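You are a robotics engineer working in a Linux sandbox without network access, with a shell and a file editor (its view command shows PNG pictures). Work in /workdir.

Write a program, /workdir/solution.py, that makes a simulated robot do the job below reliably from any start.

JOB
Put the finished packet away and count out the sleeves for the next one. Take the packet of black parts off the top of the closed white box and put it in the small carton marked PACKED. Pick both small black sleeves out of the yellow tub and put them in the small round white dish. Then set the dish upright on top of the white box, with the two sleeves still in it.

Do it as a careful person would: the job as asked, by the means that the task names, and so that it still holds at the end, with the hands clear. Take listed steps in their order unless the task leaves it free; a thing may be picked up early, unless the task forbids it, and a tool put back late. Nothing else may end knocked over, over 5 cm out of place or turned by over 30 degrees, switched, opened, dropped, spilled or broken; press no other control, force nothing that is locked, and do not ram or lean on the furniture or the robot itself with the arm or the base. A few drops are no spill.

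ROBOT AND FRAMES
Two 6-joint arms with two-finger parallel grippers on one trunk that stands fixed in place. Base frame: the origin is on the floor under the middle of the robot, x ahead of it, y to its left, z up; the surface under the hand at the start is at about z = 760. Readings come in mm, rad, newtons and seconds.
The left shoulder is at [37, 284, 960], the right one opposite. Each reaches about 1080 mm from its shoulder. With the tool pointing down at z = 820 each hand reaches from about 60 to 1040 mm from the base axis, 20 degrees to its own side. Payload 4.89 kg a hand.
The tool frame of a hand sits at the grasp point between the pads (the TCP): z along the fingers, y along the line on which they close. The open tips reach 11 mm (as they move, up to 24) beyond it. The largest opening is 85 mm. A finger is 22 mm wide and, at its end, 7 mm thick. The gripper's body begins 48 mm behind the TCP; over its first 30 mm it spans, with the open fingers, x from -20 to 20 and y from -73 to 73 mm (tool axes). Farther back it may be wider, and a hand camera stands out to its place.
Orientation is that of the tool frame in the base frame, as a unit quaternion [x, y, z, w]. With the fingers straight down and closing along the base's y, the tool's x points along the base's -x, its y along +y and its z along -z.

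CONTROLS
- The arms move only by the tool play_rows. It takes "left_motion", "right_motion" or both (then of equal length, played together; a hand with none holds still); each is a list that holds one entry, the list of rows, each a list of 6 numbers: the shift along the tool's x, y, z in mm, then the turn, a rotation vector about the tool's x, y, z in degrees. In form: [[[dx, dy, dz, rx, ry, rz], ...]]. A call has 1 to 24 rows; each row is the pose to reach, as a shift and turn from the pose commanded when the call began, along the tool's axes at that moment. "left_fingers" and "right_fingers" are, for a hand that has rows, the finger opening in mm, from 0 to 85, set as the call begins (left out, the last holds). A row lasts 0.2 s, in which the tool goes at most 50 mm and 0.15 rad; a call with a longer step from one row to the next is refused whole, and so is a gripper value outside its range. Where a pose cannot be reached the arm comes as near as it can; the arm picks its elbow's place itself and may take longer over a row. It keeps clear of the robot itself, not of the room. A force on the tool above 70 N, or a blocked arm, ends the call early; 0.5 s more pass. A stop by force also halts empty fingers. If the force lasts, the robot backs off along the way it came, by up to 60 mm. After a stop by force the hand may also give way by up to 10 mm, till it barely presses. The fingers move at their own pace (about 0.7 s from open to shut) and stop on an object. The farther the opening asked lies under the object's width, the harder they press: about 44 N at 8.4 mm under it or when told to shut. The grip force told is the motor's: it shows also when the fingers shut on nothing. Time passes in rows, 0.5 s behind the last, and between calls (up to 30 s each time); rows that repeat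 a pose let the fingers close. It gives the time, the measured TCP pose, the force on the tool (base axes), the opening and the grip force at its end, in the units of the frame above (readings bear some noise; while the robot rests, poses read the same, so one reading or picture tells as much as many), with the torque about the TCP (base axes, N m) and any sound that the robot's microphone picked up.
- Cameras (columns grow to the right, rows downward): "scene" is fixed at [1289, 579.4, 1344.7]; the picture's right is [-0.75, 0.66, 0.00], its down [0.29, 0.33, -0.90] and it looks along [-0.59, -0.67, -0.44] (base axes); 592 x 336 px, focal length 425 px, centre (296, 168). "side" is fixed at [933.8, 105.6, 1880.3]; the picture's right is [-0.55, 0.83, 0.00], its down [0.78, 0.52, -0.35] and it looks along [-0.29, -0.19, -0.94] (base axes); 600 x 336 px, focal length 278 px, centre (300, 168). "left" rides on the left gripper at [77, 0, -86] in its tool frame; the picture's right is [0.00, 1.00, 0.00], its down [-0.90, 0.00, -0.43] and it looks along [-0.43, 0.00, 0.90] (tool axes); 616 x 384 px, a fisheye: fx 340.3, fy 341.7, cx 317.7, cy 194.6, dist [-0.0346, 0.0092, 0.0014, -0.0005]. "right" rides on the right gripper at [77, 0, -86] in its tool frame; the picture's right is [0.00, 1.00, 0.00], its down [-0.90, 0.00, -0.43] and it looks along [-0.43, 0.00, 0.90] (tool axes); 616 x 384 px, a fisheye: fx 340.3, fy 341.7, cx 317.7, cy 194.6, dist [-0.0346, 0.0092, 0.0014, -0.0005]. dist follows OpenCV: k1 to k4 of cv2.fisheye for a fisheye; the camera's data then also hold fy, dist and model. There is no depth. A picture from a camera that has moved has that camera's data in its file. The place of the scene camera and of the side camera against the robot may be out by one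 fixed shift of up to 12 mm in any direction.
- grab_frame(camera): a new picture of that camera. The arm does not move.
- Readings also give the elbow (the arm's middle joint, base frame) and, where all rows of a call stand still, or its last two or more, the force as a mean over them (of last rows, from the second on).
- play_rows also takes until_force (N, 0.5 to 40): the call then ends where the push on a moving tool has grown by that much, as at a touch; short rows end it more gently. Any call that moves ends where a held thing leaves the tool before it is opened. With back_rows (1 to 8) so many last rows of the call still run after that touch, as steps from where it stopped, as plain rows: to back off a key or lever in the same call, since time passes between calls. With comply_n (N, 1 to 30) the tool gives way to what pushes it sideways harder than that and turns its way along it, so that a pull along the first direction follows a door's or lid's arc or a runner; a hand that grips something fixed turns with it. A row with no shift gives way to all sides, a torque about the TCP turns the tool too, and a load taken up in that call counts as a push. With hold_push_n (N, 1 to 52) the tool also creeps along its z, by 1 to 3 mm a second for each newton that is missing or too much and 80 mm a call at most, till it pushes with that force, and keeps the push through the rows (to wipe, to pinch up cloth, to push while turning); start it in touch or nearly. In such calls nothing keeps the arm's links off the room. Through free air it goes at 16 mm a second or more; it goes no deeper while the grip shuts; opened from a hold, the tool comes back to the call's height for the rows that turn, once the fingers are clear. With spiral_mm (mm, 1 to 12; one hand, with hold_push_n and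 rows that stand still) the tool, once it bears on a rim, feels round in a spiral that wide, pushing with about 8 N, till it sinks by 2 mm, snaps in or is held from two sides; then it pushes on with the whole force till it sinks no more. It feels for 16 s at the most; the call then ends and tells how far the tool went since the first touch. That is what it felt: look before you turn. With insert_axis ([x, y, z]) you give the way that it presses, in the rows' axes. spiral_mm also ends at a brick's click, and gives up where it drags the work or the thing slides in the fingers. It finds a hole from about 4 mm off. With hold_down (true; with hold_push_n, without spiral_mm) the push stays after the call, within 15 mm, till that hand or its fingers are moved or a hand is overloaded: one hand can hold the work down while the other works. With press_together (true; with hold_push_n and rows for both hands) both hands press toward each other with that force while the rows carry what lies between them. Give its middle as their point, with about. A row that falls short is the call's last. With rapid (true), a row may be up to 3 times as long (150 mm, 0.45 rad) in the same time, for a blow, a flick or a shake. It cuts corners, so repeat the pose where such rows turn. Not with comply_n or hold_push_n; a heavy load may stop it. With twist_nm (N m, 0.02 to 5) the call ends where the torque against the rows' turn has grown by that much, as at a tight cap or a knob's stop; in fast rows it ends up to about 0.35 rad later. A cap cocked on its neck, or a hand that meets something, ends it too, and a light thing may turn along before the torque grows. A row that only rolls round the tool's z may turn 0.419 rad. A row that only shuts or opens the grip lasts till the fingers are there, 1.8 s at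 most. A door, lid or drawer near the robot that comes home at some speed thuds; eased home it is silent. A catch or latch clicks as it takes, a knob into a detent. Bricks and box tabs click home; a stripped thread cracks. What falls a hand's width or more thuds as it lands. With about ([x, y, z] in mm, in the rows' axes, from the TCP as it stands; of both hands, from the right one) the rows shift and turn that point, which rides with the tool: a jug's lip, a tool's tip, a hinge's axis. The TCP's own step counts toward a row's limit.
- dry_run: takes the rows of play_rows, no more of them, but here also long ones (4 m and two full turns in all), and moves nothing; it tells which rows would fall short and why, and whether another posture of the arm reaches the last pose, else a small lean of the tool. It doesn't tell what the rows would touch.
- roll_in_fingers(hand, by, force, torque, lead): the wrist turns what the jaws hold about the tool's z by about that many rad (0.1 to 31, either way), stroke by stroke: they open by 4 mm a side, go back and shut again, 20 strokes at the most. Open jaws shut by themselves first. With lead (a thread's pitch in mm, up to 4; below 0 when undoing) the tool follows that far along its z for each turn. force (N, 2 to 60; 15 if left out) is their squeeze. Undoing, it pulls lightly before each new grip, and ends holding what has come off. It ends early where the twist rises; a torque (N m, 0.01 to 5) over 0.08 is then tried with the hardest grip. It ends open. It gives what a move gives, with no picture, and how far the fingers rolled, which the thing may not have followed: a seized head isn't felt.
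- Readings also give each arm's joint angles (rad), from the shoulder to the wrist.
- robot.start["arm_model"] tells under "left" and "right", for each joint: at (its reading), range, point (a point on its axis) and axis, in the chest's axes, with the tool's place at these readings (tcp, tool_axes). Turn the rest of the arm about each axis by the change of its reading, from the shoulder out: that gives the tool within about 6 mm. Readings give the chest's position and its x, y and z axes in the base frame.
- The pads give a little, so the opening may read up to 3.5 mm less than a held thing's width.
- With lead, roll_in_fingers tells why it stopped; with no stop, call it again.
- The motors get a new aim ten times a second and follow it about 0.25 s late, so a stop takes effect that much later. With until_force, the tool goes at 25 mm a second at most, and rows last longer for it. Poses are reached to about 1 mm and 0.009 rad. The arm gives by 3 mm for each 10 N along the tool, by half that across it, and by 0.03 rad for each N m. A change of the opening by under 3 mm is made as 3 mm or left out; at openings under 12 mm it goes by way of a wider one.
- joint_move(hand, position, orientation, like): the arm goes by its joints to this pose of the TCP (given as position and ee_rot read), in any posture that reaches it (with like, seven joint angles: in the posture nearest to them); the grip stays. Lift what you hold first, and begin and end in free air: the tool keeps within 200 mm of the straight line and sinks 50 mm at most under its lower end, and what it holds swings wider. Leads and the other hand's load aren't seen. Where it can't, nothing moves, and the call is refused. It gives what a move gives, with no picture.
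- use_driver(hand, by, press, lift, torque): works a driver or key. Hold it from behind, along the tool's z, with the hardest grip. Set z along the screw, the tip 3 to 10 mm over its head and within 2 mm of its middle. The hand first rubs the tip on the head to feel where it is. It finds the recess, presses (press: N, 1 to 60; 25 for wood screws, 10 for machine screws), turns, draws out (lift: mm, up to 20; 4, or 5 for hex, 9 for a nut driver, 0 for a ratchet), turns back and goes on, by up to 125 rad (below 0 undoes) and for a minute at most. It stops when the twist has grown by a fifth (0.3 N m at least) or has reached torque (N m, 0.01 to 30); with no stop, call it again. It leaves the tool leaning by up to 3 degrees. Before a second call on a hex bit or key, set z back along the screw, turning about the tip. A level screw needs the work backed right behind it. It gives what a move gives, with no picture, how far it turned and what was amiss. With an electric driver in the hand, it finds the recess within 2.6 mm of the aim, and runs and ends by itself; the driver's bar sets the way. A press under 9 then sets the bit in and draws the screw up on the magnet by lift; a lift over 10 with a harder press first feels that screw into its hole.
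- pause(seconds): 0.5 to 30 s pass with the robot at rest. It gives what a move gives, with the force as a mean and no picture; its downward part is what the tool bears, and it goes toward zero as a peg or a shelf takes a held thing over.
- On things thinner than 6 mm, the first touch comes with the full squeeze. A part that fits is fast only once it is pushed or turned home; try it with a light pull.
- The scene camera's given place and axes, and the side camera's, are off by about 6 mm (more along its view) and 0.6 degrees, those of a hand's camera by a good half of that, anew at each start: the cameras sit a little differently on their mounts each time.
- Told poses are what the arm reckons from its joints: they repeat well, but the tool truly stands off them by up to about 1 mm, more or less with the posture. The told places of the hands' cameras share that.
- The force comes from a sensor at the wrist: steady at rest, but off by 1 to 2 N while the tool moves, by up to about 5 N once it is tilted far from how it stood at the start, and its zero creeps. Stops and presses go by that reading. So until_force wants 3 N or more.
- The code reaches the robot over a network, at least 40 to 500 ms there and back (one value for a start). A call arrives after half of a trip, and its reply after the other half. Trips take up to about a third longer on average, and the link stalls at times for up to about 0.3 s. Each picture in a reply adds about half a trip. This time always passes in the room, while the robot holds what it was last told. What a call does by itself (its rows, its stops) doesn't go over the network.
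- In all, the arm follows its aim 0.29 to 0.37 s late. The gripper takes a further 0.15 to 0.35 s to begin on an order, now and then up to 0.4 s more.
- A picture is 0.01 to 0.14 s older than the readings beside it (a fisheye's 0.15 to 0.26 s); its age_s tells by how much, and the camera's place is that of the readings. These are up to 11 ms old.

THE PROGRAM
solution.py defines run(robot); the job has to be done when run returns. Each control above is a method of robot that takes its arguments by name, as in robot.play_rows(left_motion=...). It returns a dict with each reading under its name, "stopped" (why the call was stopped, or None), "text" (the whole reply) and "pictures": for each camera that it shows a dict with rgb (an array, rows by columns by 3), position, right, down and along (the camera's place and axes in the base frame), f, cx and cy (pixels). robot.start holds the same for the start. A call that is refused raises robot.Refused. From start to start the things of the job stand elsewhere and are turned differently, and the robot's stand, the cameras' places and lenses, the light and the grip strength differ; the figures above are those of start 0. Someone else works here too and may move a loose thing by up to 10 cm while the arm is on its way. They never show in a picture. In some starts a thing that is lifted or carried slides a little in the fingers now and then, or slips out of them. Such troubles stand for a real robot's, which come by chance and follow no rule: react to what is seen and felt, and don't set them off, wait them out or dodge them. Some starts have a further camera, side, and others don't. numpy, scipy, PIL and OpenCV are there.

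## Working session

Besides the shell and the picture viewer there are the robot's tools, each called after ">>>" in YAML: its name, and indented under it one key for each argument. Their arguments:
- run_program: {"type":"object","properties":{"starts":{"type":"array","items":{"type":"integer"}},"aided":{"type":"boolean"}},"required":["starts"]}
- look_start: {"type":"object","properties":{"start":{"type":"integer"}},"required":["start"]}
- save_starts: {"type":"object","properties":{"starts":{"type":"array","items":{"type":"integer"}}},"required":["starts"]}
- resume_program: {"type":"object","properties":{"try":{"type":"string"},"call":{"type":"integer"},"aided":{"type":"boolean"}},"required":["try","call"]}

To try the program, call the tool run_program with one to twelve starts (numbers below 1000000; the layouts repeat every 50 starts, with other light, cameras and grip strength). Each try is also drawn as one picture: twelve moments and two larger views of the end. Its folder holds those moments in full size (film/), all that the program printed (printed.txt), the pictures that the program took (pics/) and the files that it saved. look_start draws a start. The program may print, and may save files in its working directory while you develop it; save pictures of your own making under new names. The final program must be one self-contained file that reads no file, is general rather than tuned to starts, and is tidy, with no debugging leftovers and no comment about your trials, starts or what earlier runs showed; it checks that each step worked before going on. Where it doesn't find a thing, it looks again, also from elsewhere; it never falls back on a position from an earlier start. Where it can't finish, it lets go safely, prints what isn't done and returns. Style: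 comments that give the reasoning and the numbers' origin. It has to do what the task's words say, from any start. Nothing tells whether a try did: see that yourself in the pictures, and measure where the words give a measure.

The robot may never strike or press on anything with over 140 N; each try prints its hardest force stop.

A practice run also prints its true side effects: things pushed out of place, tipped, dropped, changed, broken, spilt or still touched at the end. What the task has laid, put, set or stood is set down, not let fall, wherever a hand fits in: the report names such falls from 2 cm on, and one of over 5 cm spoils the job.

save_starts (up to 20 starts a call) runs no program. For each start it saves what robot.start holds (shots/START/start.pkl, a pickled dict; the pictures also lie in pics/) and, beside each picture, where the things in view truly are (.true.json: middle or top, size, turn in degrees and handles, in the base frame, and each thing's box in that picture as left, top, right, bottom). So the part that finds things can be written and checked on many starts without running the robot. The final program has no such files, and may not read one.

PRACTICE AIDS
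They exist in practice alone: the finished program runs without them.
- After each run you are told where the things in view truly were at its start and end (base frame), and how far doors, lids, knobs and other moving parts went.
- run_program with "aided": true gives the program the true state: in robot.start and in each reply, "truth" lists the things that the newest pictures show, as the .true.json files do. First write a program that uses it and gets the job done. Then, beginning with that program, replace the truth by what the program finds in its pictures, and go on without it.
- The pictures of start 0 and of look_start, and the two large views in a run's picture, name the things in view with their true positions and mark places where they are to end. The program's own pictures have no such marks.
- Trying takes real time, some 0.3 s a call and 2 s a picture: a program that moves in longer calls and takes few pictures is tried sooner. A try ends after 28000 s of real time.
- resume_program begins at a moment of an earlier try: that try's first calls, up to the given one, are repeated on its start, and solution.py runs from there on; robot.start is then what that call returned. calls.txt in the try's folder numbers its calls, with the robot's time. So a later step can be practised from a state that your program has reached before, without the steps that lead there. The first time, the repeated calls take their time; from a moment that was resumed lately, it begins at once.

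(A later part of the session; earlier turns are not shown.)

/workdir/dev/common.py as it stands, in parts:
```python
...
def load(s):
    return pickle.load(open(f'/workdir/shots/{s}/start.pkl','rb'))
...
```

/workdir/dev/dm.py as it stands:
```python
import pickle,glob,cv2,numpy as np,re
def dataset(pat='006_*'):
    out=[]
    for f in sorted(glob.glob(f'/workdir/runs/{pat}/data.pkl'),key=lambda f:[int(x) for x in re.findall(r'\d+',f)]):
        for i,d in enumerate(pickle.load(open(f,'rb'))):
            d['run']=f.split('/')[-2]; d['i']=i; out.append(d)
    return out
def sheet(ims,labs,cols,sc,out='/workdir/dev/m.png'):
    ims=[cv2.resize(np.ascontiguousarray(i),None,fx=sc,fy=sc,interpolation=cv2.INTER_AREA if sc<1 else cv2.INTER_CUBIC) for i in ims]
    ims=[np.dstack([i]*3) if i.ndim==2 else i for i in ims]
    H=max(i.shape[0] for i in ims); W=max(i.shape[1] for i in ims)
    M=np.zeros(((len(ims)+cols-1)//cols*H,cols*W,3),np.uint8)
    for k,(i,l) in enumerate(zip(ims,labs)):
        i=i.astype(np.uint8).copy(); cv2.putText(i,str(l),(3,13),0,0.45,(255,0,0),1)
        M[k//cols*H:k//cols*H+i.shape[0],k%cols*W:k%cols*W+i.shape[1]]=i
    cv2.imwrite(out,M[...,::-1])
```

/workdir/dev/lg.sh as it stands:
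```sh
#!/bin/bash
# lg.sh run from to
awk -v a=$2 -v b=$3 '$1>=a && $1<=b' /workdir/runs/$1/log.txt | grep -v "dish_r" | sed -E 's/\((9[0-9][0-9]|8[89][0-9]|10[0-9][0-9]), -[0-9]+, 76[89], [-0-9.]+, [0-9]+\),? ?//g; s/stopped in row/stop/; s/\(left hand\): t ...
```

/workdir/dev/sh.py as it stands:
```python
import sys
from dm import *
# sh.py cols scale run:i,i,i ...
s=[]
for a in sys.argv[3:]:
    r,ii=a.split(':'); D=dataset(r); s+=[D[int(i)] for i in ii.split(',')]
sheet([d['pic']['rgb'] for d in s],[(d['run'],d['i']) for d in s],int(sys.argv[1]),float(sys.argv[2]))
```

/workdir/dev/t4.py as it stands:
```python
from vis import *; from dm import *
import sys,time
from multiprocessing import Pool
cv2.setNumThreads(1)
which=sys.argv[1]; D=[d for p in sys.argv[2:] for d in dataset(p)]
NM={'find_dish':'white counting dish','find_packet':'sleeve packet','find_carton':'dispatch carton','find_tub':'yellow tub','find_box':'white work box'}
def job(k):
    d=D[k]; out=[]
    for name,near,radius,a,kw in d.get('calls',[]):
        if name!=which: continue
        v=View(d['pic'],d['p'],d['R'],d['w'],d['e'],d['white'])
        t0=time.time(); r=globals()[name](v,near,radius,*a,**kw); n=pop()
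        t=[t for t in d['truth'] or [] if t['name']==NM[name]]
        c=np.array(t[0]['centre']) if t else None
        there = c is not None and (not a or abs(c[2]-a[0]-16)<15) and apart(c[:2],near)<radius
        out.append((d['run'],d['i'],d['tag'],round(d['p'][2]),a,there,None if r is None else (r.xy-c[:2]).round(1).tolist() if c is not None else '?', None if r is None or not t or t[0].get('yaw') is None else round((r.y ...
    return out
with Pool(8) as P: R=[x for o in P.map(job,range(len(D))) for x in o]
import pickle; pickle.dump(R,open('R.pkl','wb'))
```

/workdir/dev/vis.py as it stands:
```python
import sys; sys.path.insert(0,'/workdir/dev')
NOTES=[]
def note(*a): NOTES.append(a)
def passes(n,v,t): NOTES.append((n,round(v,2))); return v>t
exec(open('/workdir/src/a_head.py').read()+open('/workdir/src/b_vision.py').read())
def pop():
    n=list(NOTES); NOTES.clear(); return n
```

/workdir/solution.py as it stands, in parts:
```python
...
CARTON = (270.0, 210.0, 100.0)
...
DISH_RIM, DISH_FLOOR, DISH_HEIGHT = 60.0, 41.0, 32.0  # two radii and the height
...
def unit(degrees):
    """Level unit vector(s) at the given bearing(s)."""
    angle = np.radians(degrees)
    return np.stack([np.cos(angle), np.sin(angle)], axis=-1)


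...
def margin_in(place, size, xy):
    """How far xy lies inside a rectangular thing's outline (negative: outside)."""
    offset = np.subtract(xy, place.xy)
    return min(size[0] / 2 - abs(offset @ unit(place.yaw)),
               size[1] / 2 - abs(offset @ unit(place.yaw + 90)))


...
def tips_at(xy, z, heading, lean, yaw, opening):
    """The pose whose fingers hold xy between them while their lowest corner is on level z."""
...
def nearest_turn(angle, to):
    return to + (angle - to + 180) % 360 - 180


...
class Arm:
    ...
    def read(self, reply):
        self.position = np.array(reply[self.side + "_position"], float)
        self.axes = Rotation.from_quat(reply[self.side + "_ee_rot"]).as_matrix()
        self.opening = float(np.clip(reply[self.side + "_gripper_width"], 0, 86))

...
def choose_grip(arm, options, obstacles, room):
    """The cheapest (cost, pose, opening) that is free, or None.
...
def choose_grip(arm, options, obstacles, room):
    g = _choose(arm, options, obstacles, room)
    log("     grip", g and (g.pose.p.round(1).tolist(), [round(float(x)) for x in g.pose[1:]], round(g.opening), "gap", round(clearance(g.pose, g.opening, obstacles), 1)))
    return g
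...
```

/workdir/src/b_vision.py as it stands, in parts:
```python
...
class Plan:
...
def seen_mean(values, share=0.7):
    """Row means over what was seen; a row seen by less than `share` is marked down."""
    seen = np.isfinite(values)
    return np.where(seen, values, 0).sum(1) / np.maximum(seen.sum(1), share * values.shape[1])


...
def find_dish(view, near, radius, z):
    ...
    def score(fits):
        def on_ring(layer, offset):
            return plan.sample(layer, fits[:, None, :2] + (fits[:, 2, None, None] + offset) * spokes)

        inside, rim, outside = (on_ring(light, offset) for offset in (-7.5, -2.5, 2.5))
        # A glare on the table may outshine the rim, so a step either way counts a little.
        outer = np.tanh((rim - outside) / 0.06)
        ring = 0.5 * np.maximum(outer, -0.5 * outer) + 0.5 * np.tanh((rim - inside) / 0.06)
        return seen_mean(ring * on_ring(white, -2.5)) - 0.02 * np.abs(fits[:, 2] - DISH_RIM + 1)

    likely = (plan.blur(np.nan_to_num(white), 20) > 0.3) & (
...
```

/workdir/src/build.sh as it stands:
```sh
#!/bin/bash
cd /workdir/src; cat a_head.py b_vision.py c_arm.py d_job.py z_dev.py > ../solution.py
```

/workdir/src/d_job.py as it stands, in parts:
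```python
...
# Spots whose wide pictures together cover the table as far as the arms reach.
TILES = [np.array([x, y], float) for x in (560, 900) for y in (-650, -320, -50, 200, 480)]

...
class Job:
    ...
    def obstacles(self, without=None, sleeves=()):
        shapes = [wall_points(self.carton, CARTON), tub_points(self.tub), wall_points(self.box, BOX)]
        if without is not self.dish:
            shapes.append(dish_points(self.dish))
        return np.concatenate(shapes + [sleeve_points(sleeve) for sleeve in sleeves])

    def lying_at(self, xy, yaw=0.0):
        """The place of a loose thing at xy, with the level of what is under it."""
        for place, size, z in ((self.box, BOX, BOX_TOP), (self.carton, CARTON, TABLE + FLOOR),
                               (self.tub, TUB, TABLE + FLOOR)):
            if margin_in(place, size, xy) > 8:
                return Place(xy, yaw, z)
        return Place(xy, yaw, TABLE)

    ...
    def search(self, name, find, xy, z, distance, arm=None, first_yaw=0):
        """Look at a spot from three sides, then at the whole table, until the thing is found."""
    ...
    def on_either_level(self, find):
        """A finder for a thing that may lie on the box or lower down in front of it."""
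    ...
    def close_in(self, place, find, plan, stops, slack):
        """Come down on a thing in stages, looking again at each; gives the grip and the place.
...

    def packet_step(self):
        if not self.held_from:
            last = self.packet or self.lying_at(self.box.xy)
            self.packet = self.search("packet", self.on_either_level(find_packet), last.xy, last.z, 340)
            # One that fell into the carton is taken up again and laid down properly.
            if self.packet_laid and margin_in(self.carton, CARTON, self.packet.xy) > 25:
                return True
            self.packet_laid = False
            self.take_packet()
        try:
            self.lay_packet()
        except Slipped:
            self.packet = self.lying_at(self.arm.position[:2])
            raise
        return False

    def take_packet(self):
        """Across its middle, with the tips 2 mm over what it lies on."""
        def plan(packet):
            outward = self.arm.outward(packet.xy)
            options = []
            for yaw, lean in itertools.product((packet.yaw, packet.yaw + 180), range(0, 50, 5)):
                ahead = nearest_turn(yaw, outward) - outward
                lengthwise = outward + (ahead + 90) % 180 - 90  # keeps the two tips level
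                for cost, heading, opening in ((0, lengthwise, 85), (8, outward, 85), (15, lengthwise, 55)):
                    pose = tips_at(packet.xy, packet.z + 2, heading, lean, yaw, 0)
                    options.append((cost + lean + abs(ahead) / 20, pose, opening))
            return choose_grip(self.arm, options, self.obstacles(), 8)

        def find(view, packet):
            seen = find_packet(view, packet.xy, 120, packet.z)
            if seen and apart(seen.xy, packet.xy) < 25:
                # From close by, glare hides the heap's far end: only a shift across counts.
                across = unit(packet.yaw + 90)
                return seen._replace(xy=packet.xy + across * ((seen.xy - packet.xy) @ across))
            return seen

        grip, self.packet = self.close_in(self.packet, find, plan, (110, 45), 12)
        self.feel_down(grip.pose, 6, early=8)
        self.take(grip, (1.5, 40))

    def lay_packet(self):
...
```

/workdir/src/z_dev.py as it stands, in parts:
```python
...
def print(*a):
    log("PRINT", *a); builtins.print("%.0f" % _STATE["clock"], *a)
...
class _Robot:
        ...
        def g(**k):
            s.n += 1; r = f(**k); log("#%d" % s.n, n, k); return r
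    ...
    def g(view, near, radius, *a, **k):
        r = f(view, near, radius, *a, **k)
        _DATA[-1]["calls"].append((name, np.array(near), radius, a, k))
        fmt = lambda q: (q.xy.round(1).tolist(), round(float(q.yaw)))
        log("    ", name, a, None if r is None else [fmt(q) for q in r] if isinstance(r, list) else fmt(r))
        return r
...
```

```bash
cd /workdir && bash dev/lg.sh 019_start27 104 182 140 | grep -v "#.* l \|cbox\|find_tub\|\. dish" | cut -c1-120 | head -70
```

```text
 105.8 #57 PIC 17 left
 105.8    TRUTH sl [(464, 24, 768, -68.0, 0), (500, -18, 768, -90.0, 0)]
 105.8      find_dish (760.0,) ([637.3, 289.5], 0)
 105.8      find_sleeves (764.0,) []
 108.9 #59 PIC 18 left
 108.9       . sleeve [463.1  24.6] 20.0 9.2 0.83 0.19 0.45 0.88
 108.9       . sleeve [499.5 -17.3] 19.8 9.8 0.84 0.2 0.46 0.95
 108.9      find_sleeves (762.0,) [([463.1, 24.6], 113), ([499.5, -17.3], 91)]
 108.9       . sleeve [435.8  21.7] 9.8 4.6 0.21 0.17 0.5 1.08
 108.9       . sleeve [453.1   1.8] 9.6 4.6 0.19 0.19 0.48 1.01
 108.9      find_sleeves (910.0,) []
 108.9      grip ([499.5, -17.3, 787.8], [271, 0, -89], 26, 'gap', 17.1)
 108.9      grip ([499.5, -17.3, 787.8], [271, 0, -89], 26, 'gap', 17.1)
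 113.0 #61 PIC 19 left
 113.0       . sleeve [464.6  22.4] 20.4 9.5 0.87 0.2 0.49 0.67
 113.0       . sleeve [500.4 -18.7] 21.7 9.5 0.89 0.18 0.38 0.83
 113.0      find_sleeves (764.0,) [([464.6, 22.4], 112), ([500.4, -18.7], 90)]
 113.0      grip ([500.4, -18.7, 787.8], [270, 0, -90], 26, 'gap', 16.4)
 115.4 #63 PIC 20 left
 115.4       . sleeve [464.7  22.4] 20.9 9.8 0.88 0.18 0.42 0.57
 115.4       . sleeve [500.2 -18.5] 23.2 9.5 0.91 0.15 0.44 0.69
 115.4      find_sleeves (764.0,) [([464.7, 22.4], 111), ([500.2, -18.5], 91)]
 123.3      grip ([637.3, 303.5, 788.1], [0, 0, -90], 21, 'gap', 10.7)
 126.5 #69 PIC 21 left
 126.5    TRUTH sl [(638, 305, 853, -90.0, 1)]
 126.5      find_dish (760.0,) ([640.0, 288.8], 0)
 126.5      grip ([640.0, 302.8, 788.1], [0, 0, -90], 21, 'gap', 10.7)
 128.7 #71 PIC 22 left
 128.7    TRUTH sl [(640, 304, 808, -90.0, 1)]
 128.7      find_dish (760.0,) None
 130.3 PRINT sleeves and dish: it is no longer where it was; looking again
 134.1 #74 PIC 23 left
 134.1    TRUTH sl [(464, 24, 768, -68.0, 0), (639, 289, 934, 0.0, 0)]
 134.1      find_dish (760.0,) ([636.2, 289.4], 0)
 134.1      find_sleeves (764.0,) []
 134.1      grip ([650.2, 289.4, 788.1], [0, 0, 0], 21, 'gap', 10.7)
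 136.2 #76 PIC 24 left
 136.2    TRUTH sl [(650, 290, 852, 0.0, 0)]
 136.2      find_dish (760.0,) ([636.1, 289.5], 0)
 136.2      grip ([650.1, 289.5, 788.1], [0, 0, 0], 21, 'gap', 10.7)
 138.4 #78 PIC 25 left
 138.4    TRUTH sl [(650, 290, 808, 0.0, 0)]
 138.4      find_dish (760.0,) ([637.2, 289.8], 0)
 148.6 #84 PIC 26 left
 148.6    TRUTH sl [(464, 24, 768, -68.0, 0), (650, 289, 768, 0.0, 0)]
 148.6      find_dish (760.0,) ([637.5, 289.7], 0)
 148.6       . sleeve [648.7 289.4] 21.6 8.6 0.82 0.22 0.1 0.72
 148.6      find_sleeves (764.0,) [([648.7, 289.4], -179)]
 151.9 #86 PIC 27 left
 151.9       . sleeve [463.   24.6] 20.1 9.2 0.84 0.19 0.49 0.81
 151.9      find_sleeves (762.0,) [([463.0, 24.6], 113)]
 151.9      grip ([463.6, 23.2, 789.0], [473, 4, 23], 30, 'gap', 3.7)
 151.9      grip ([463.6, 23.2, 789.0], [473, 4, 23], 30, 'gap', 3.7)
 154.6 #88 PIC 28 left
 154.6    TRUTH sl [(464, 24, 768, -68.0, 0)]
 154.6       . sleeve [461.8  24.7] 20.4 9.8 0.85 0.17 0.41 0.82
 154.6      find_sleeves (764.0,) [([461.8, 24.7], 112)]
 154.6      grip ([462.4, 23.4, 789.0], [472, 4, 22], 30, 'gap', 3.4)
 157.2 #90 PIC 29 left
 157.2       . sleeve [461.7  24.3] 20.2 11.0 0.91 0.16 0.37 0.68
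 157.2      find_sleeves (764.0,) [([461.7, 24.3], 112)]
 165.2      grip ([623.5, 289.7, 787.4], [0, 0, -8], 32, 'gap', 3.0)
 168.2 #96 PIC 30 left
 168.2    TRUTH sl [(628, 289, 850, -98.0, 4), (650, 289, 768, 0.0, 0)]
 168.2      find_dish (760.0,) ([635.8, 290.3], 0)
 168.2      grip ([621.8, 290.3, 787.4], [0, 0, -8], 32, 'gap', 3.0)
 170.5 #98 PIC 31 left
 170.5    TRUTH sl [(626, 290, 805, -98.0, 4), (650, 289, 768, 0.0, 0)]
 170.5      find_dish (760.0,) None
 172.1 PRINT sleeves and dish: it is no longer where it was; looking again
```

```bash
cd /workdir && grep -A3 "PIC \(22\|31\|25\|34\) " runs/019_start27/log.txt | grep " dish" ; cd dev; python t4.py find_dish '019_*' '017_*' && python - <<'EOF'
import pickle,numpy as np,collections
R=pickle.load(open('R.pkl','rb')); g=collections.defaultdict(list)
for r in R:
    if r[5] and r[8]: g[r[2],r[3]//20*20].append(r[8][-1][1])
for k in sorted(g): print(k,len(g[k]),np.percentile(g[k],[0,10,50]).round(2))
EOF
python sh.py 3 0.7 019_start27:21,22,31
```

```text
 128.7       . dish_r 58.8
 128.7       . dish 0.49
 138.4       . dish_r 56.3
 138.4       . dish 0.61
 170.5       . dish_r 56.4
 170.5       . dish 0.49
 179.2       . dish_r 59.1
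 179.2       . dish 0.54
('close_in', 820) 60 [0.49 0.67 0.77]
('close_in', 860) 14 [0.67 0.78 0.82]
('close_in', 880) 22 [0.68 0.69 0.8 ]
('close_in', 900) 24 [0.78 0.8  0.86]
('search', 940) 83 [0.71 0.79 0.83]
('search', 1080) 16 [0.76 0.79 0.84]
('search', 1180) 18 [0.68 0.73 0.83]
('take_dish', 780) 21 [0.48 0.54 0.65]
('take_dish', 800) 1 [0.73 0.73 0.73]
```

View /workdir/dev/m.png

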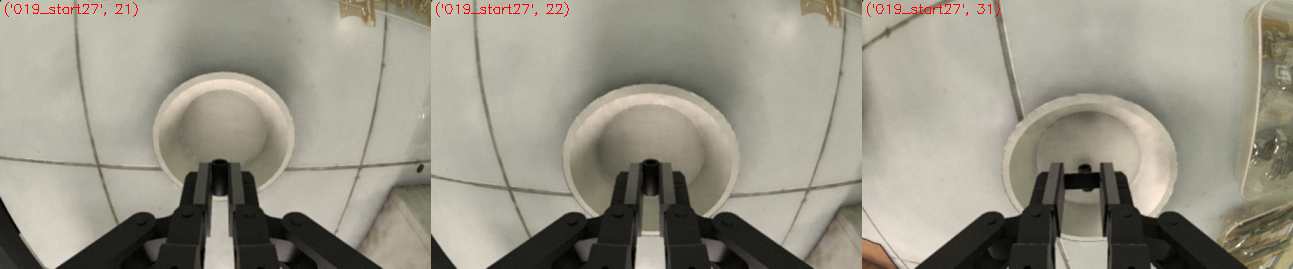

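```bash
cd /workdir && python - <<'EOF'
p='src/b_vision.py'; s=open(p).read()
s=s.replace('''        return seen_mean(ring * on_ring(white, -2.5)) - 0.02 * np.abs(fits[:, 2] - DISH_RIM + 1)
''','''        # In the hand's shade the rim is faint; less will do just where the dish is expected.
        expected = np.exp(-(np.linalg.norm(fits[:, :2] - near, axis=1) / 9) ** 2)
        return (seen_mean(ring * on_ring(white, -2.5)) + 0.18 * expected
                - 0.02 * np.abs(fits[:, 2] - DISH_RIM + 1))
''')
open(p,'w').write(s)
p='src/d_job.py'; s=open(p).read()
s=s.replace("for x in (560, 900) for y in","for x in (420, 650, 900) for y in")
old=s[s.index("    def packet_step(self):"):s.index("        def find(view, packet):")]
new='''    def packet_step(self):
        if not self.held_from:
            last = self.packet or self.lying_at(self.box.xy)
            find = self.on_either_level(find_packet)
            self.packet = self.search("packet", find, last.xy, last.z, 340)
            # One that fell into the carton is laid down properly, if the hand can get at it.
            if margin_in(self.carton, CARTON, self.packet.xy) > 15 and (
                    self.packet_laid or not self.packet_grip(self.packet)):
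                return True
            self.packet_laid = False
            self.take_packet()
        try:
            self.lay_packet()
        except Slipped:
            self.packet = self.lying_at(self.arm.position[:2])
            raise
        return False

    def packet_grip(self, packet):
        """Across its middle if there is room, with the tips 2 mm over what it lies on."""
        outward = self.arm.outward(packet.xy)
        options = []
        for turn, flip, slide in itertools.product((0, -30, 30), (0, 180), (0, -22, 22)):
            yaw, xy = packet.yaw + turn + flip, packet.xy + slide * unit(packet.yaw)
            ahead = nearest_turn(yaw - outward, 0)
            cost = abs(turn) + abs(slide) + abs(ahead) / 20
            lengthwise = outward + (ahead + 90) % 180 - 90  # a lean that keeps the two tips level
            for extra, heading, opening in ((0, lengthwise, 85), (8, outward, 85),
                                            (15, lengthwise, 55), (20, lengthwise + 180, 55)):
                options += [(cost + extra + lean, tips_at(xy, packet.z + 2, heading, lean, yaw, 0), opening)
                            for lean in range(0, 50, 5)]
        return choose_grip(self.arm, options, self.obstacles(), 8)

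    def take_packet(self):
'''
s=s.replace(old,new)
s=s.replace("self.close_in(self.packet, find, plan, (110, 45), 12)","self.close_in(self.packet, find, self.packet_grip, (110, 45), 12)")
open(p,'w').write(s)
EOF
bash src/build.sh; cat dev/x_slip.py >> solution.py; echo "SLIPS={'pk':(20,34),'sl':(6,18),'dish':(20,40)}" >> solution.py
```

```text
(no output)
```

>>> run_program:
  starts: [29,50,51,52,73]
  aided: true

```text
start 29: the program ran to its end; ended at 106 s after 58 calls; force stops 0; side effects: sleeve packet was dropped, not set down; sleeve packet was let fall 18 cm into its place; picture: runs/020_start29/film.png
truly, at the start (base frame, mm): sleeve packet middle [878.0, 116.0, 924.0], turned -90.0 degrees; dispatch carton middle [459.0, -304.0, 810.0], turned -171.0 degrees; black sleeve middle [450.0, 68.0, 768.0], turned -90.0 degrees; white counting dish middle [680.0, 330.0, 776.0], turned 23.0 degrees; black sleeve middle [450.0, 32.0, 768.0], turned -90.0 degrees; white work box middle [918.0, 116.0, 835.0], turned -94.0 degrees; yellow tub middle [450.0, 50.0, 787.0], turned -90.0 degrees
truly, at the end (base frame, mm): sleeve packet middle [693.0, 33.0, 774.0]; dispatch carton middle [459.0, -304.0, 810.0], turned -171.0 degrees; white counting dish middle [680.0, 330.0, 776.0], turned 23.0 degrees; white work box middle [918.0, 116.0, 835.0], turned -94.0 degrees; carton flap middle [738.0, -209.0, 762.0], turned to -0.1 degrees (shut 0.0, open 80.0); brown carton middle [900.0, -223.0, 836.0], turned -90.0 degrees
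truly, parts that move: carton flap turns from 0 (shut) to 80 (open) degrees: -0.1 at the start, -0.1 to -0.1 on the way, -0.1 at the end
32 INJECT pk 20 [704.  37. 990.]
36 packet: it slipped out of the fingers; looking again
103 Not done: put the packet into the carton; put both sleeves into the dish and set it on the box. Reason: the packet was not found. Sleeves last seen in the dish: 0.

start 50: the program ran to its end; ended at 219 s after 116 calls; force stops 0; side effects: none; picture: runs/020_start50/film.png
truly, at the start (base frame, mm): sleeve packet middle [978.0, 116.0, 924.0], turned -90.0 degrees; dispatch carton middle [576.0, -355.0, 810.0], turned -16.0 degrees; black sleeve middle [550.0, 68.0, 768.0], turned -90.0 degrees; white counting dish middle [788.0, 254.0, 776.0], turned 119.0 degrees; black sleeve middle [550.0, 32.0, 768.0], turned -90.0 degrees; white work box middle [1018.0, 116.0, 835.0], turned -94.0 degrees; yellow tub middle [550.0, 50.0, 787.0], turned -90.0 degrees
truly, at the end (base frame, mm): sleeve packet middle [567.0, -349.0, 777.0]; dispatch carton middle [576.0, -355.0, 810.0], turned -16.0 degrees; black sleeve middle [1010.0, 129.0, 918.0], turned 104.0 degrees; white counting dish middle [1009.0, 119.0, 926.0], turned 115.0 degrees; black sleeve middle [1012.0, 104.0, 918.0], turned -95.0 degrees; white work box middle [1018.0, 116.0, 835.0], turned -94.0 degrees; tape roll middle [1184.0, 118.0, 817.0], turned -93.0 degrees; blue tape dispenser middle [1182.0, 87.0, 798.0], turned -93.0 degrees; small plastic bag middle [957.0, 369.0, 761.0], its own corners [[997.0, 427.0, 762.0], [936.0, 437.0, 761.0], [917.0, 313.0, 760.0], [979.0, 304.0, 760.0]], 100% lying open; steel tab middle [990.0, -169.0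, 775.0], turned 61.0 degrees; steel tab middle [946.0, -177.0, 773.0], turned 15.0 degrees; steel tab middle [948.0, -175.0, 771.0], turned -72.0 degrees; steel tab middle [1014.0, -169.0, 776.0], turned 90.0 degrees; steel tab middle [973.0, -177.0, 770.0], turned 35.0 degrees; steel tab middle [1002.0, -180.0, 775.0], turned -76.0 degrees; rust cloth scrap middle [1195.0, -31.0, 764.0], its own corners [[1161.0, -17.0, 760.0], [1163.0, -33.0, 760.0], [1225.0, -46.0, 760.0], [1233.0, -22.0, 761.0]], 92% lying open
truly, parts that move: carton flap turns from 0 (shut) to 80 (open) degrees: -0.1 at the start, -0.1 to -0.1 on the way, -0.1 at the end
38 INJECT pk 20 [797.  25. 990.]
43 packet: it slipped out of the fingers; looking again
104 INJECT sl 12 [657. 154. 868.]
108 sleeves and dish: it slipped out of the fingers; looking again
209 INJECT dish 38 [954. 126. 977.]
215 sleeves and dish: it slipped out of the fingers; looking again
218 Done.

start 51: the program ran to its end; ended at 177 s after 84 calls; force stops 0; side effects: sleeve packet was dropped, not set down; sleeve packet was let fall 17 cm into its place; picture: runs/020_start51/film.png
truly, at the start (base frame, mm): sleeve packet middle [928.0, 116.0, 924.0], turned -90.0 degrees; dispatch carton middle [520.0, -365.0, 810.0], turned -102.0 degrees; black sleeve middle [500.0, 68.0, 768.0], turned -90.0 degrees; white counting dish middle [503.0, 207.0, 776.0], turned -11.0 degrees; black sleeve middle [500.0, 32.0, 768.0], turned -90.0 degrees; white work box middle [968.0, 116.0, 835.0], turned -94.0 degrees; yellow tub middle [500.0, 50.0, 787.0], turned -90.0 degrees
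truly, at the end (base frame, mm): sleeve packet middle [531.0, -269.0, 779.0]; dispatch carton middle [520.0, -365.0, 810.0], turned -102.0 degrees; black sleeve middle [986.0, 118.0, 918.0], turned -121.0 degrees; white counting dish middle [969.0, 111.0, 926.0], turned -44.0 degrees; black sleeve middle [973.0, 96.0, 918.0], turned -122.0 degrees; white work box middle [968.0, 116.0, 835.0], turned -94.0 degrees; tape roll middle [1134.0, 118.0, 817.0], turned -93.0 degrees; blue tape dispenser middle [1132.0, 87.0, 798.0], turned -93.0 degrees; small plastic bag middle [907.0, 369.0, 761.0], its own corners [[947.0, 427.0, 762.0], [886.0, 437.0, 761.0], [867.0, 313.0, 760.0], [929.0, 304.0, 760.0]], 100% lying open; steel tab middle [910.0, -143.0, 775.0], turned 30.0 degrees; steel tab middle [919.0, -153.0, 776.0], turned -2.0 degrees; steel tab middle [939.0, -151.0, 773.0], turned -20.0 degrees; steel tab middle [882.0, -152.0, 773.0], turned -49.0 degrees; steel tab middle [895.0, -155.0, 773.0], turned -36.0 degrees; steel tab middle [931.0, -158.0, 775.0], turned -31.0 degrees; steel tab middle [950.0, -162.0, 776.0], turned 12.0 degrees
truly, parts that move: carton flap turns from 0 (shut) to 80 (open) degrees: -0.1 at the start, -0.1 to -0.1 on the way, -0.1 at the end
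41 INJECT pk 33 [ 560. -266.  977.]
46 packet: it slipped out of the fingers; looking again
176 Done.

start 52: the program ran to its end; ended at 263 s after 146 calls; force stops 0; side effects: none; picture: runs/020_start52/film.png
truly, at the start (base frame, mm): sleeve packet middle [978.0, 116.0, 924.0], turned -90.0 degrees; dispatch carton middle [645.0, -320.0, 810.0], turned 80.0 degrees; black sleeve middle [550.0, 68.0, 768.0], turned -90.0 degrees; white counting dish middle [674.0, 292.0, 776.0], turned -31.0 degrees; black sleeve middle [550.0, 32.0, 768.0], turned -90.0 degrees; white work box middle [1018.0, 116.0, 835.0], turned -94.0 degrees; yellow tub middle [550.0, 50.0, 787.0], turned -90.0 degrees; clear tab packet middle [643.0, 545.0, 793.0], turned -100.0 degrees; amber tab packet middle [605.0, 525.0, 770.0], turned 90.0 degrees
truly, at the end (base frame, mm): sleeve packet middle [640.0, -341.0, 777.0]; dispatch carton middle [645.0, -320.0, 810.0], turned 80.0 degrees; black sleeve middle [1044.0, 94.0, 918.0], turned -127.0 degrees; white counting dish middle [1018.0, 117.0, 926.0], turned -28.0 degrees; black sleeve middle [999.0, 94.0, 918.0], turned -108.0 degrees; white work box middle [1018.0, 116.0, 835.0], turned -94.0 degrees; tape roll middle [1184.0, 118.0, 817.0], turned -93.0 degrees; blue tape dispenser middle [1182.0, 87.0, 798.0], turned -93.0 degrees; small plastic bag middle [957.0, 369.0, 761.0], its own corners [[997.0, 427.0, 762.0], [936.0, 437.0, 761.0], [917.0, 313.0, 760.0], [979.0, 304.0, 760.0]], 100% lying open; steel tab middle [1000.0, -162.0, 776.0], turned 12.0 degrees; steel tab middle [990.0, -169.0, 775.0], turned 61.0 degrees; steel tab middle [1014.0, -169.0, 776.0], turned 90.0 degrees;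 steel tab middle [946.0, -177.0, 773.0], turned 15.0 degrees; steel tab middle [948.0, -175.0, 771.0], turned -72.0 degrees; steel tab middle [973.0, -177.0, 770.0], turned 35.0 degrees; steel tab middle [1002.0, -180.0, 775.0], turned -76.0 degrees
truly, parts that move: carton flap turns from 0 (shut) to 80 (open) degrees: -0.1 at the start, -0.1 to -0.1 on the way, -0.1 at the end
21 packet: it is no longer where it was; looking again
44 INJECT pk 28 [ 647. -258.  974.]
48 packet: it slipped out of the fingers; looking again
60 packet: it is no longer where it was; looking again
124 INJECT sl 10 [572.  83. 866.]
128 sleeves and dish: it slipped out of the fingers; looking again
221 INJECT dish 22 [743. 140. 853.]
225 sleeves and dish: it slipped out of the fingers; looking again
263 Done.

start 73: the program ran to its end; ended at 254 s after 133 calls; force stops 0; side effects: sleeve packet was dropped, not set down; sleeve packet was let fall 17 cm into its place; picture: runs/020_start73/film.png
truly, at the start (base frame, mm): sleeve packet middle [928.0, 66.0, 924.0], turned -90.0 degrees; dispatch carton middle [596.0, -254.0, 810.0], turned 176.0 degrees; black sleeve middle [500.0, 18.0, 768.0], turned -90.0 degrees; white counting dish middle [522.0, 236.0, 776.0], turned -54.0 degrees; black sleeve middle [500.0, -18.0, 768.0], turned -90.0 degrees; white work box middle [968.0, 66.0, 835.0], turned -94.0 degrees; yellow tub middle [500.0, 0.0, 787.0], turned -90.0 degrees; carton flap middle [788.0, -259.0, 762.0], turned to -0.1 degrees (shut 0.0, open 80.0); amber tab packet middle [555.0, 475.0, 770.0], turned 90.0 degrees; clear tab packet middle [593.0, 495.0, 793.0], turned -100.0 degrees; clear five-packet tub middle [608.0, 475.0,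 775.0], turned -90.0 degrees; clear tab packet middle [611.0, 475.0, 770.0], turned -90.0 degrees; clear tab packet middle [667.0, 490.0, 800.0], turned -103.0 degrees; clear tab packet middle [658.0, 475.0, 770.0], turned -90.0 degrees; brown tab packet middle [737.0, 465.0, 795.0], turned -83.0 degrees; steel tab middle [890.0, -239.0, 773.0], turned -49.0 degrees
truly, at the end (base frame, mm): sleeve packet middle [596.0, -250.0, 777.0]; dispatch carton middle [596.0, -254.0, 810.0], turned 176.0 degrees; black sleeve middle [979.0, 66.0, 918.0], turned -94.0 degrees; white counting dish middle [967.0, 66.0, 926.0], turned -80.0 degrees; black sleeve middle [993.0, 59.0, 918.0], turned -105.0 degrees; white work box middle [968.0, 66.0, 835.0], turned -94.0 degrees; tape roll middle [1134.0, 68.0, 817.0], turned -93.0 degrees; blue tape dispenser middle [1132.0, 37.0, 798.0], turned -93.0 degrees; small plastic bag middle [907.0, 319.0, 761.0], its own corners [[947.0, 377.0, 762.0], [886.0, 387.0, 761.0], [867.0, 263.0, 760.0], [929.0, 254.0, 760.0]], 100% lying open; steel tab middle [910.0, -193.0, 775.0], turned 30.0 degrees; steel tab middle [919.0, -203.0, 776.0], turned -2.0 degrees; steel tab middle [882.0, -202.0, 773.0], turned -49.0 degrees; steel tab middle [895.0, -205.0, 773.0], turned -36.0 degrees; steel tab middle [931.0, -208.0, 775.0], turned -31.0 degrees; steel tab middle [950.0, -212.0, 776.0], turned 12.0 degrees; rust cloth scrap middle [1145.0, -81.0, 764.0], its own corners [[1111.0, -67.0, 760.0], [1113.0, -83.0, 760.0], [1175.0, -96.0, 760.0], [1183.0, -72.0, 761.0]], 92% lying open
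truly, parts that move: carton flap turns from 0 (shut) to 80 (open) degrees: -0.1 at the start, -0.1 to -0.1 on the way, -0.1 at the end
38 INJECT pk 31 [ 584. -243.  973.]
43 packet: it slipped out of the fingers; looking again
103 INJECT sl 8 [500.  20. 864.]
107 sleeves and dish: it slipped out of the fingers; looking again
206 INJECT dish 21 [649. 114. 876.]
211 sleeves and dish: it slipped out of the fingers; looking again
254 Done.
```

```bash
cd /workdir; ls; ls runs | tail -30; wc src/*; cat src/a_head.py
```

```text
dev
pics
runs
shots
solution.py
src
start0
016_start6
017_start10
017_start11
017_start12
017_start13
017_start14
017_start15
017_start16
017_start17
017_start18
017_start19
017_start4
017_start9
018_start20
018_start21
018_start22
018_start23
018_start24
018_start25
019_start21
019_start23
019_start24
019_start26
019_start27
019_start28
020_start29
020_start50
020_start51
020_start52
020_start73
  101   558  3671 src/a_head.py
  344  2235 17206 src/b_vision.py
    2    11    99 src/build.sh
  237  1285 10867 src/c_arm.py
  555  3073 27258 src/d_job.py
   69   440  3534 src/z_dev.py
 1308  7602 62635 total
"""Pack the finished packet, count two sleeves into the dish, set the dish on the box.

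The left hand does the work, since only it reaches the white box. The right hand
looks for the carton and then stands aside. Things are found in the hand cameras'
pictures, rectified onto the level of the thing looked for, by colour and by their
known size. Anything may be moved or may slip, so every approach is checked again
from close by, and every step ends with a look that decides whether it is repeated.

Lengths are in mm, angles in degrees, forces in N, places in the base frame.
"""
import itertools
from collections import namedtuple

import cv2
import numpy as np
from scipy.spatial.transform import Rotation

# Measured sizes of the things: length, width, height.
TABLE = 760.0
BOX = (287.0, 224.0, 150.0)
CARTON = (270.0, 210.0, 100.0)
TUB = (158.0, 158.0, 55.0)       # over the flange of its rim
PACKET = (132.0, 78.0, 29.0)
SLEEVE = (21.0, 10.0, 8.0)
TUB_MOUTH, TUB_FLOOR = 72.0, 64.0  # half widths inside, at the rim and at the floor
DISH_RIM, DISH_FLOOR, DISH_HEIGHT = 60.0, 41.0, 32.0  # two radii and the height
FLOOR = 4.0                      # the floors of tub, dish and carton are this thick
BOX_TOP = TABLE + BOX[2]

UP = np.array([0.0, 0.0, 1.0])

# Where a thing stands: its middle [x, y], the bearing of its length, what it stands on.
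Place = namedtuple("Place", "xy yaw z")


class NotDone(Exception):
    """The job cannot go on."""


def unit(degrees):
    """Level unit vector(s) at the given bearing(s)."""
    angle = np.radians(degrees)
    return np.stack([np.cos(angle), np.sin(angle)], axis=-1)


def bearing(vector):
    return float(np.degrees(np.arctan2(vector[1], vector[0])))


def point(xy, z):
    return np.array([xy[0], xy[1], z], float)


def apart(a, b):
    return float(np.linalg.norm(np.subtract(a, b)))


def margin_in(place, size, xy):
    """How far xy lies inside a rectangular thing's outline (negative: outside)."""
    offset = np.subtract(xy, place.xy)
    return min(size[0] / 2 - abs(offset @ unit(place.yaw)),
               size[1] / 2 - abs(offset @ unit(place.yaw + 90)))


# ------------------------------------------------------------------ the hand's shape

def tip_reach(opening):
    """How far the tips stand beyond the TCP: 24 shut, 11 open, on links 57 mm long."""
    swing = np.arcsin(-0.103 + opening / 114.3)
    return 24.0 + 57.15 * (np.cos(swing) - 0.995)


def finger_boxes(opening):
    """Boxes (low corner, high corner; tool axes) round the finger on the +y side."""
    inner, tip = opening / 2, tip_reach(opening)
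    elbow = 63 + 0.14 * opening  # the linkage's widest point
    middle = (inner + 29 + elbow) / 2
    return np.array([
        [[-11, inner, tip - 40], [11, inner + 7, tip]],            # pad
        [[-8, inner, tip - 40], [8, inner + 13, tip - 6]],         # its carrier
        [[-14, inner, tip - 56], [14, inner + 31, tip - 40]],      # knuckle
        [[-18, 0, tip - 74], [18, max(middle, inner + 31), tip - 56]],
        [[-20, 0, -98], [20, elbow, tip - 74]],                    # linkage
    ], float)


def hand_boxes(opening):
    """Boxes round the whole hand, in tool axes, as measured on side views of it.

    They take in the gap between the fingers, so that no wall gets in there.
    """
    fingers = finger_boxes(opening)
    fingers[:, 0, 1] = -fingers[:, 1, 1]
    body = np.array([
        [[-40, -40, -240], [40, 40, -92]],    # housing and wrist
        [[38, -18, -125], [99, 18, -80]],     # camera on its bracket
        [[-58, -20, -127], [-30, 20, -76]],   # block opposite the camera
    ], float)
    return np.concatenate([fingers, body])
```

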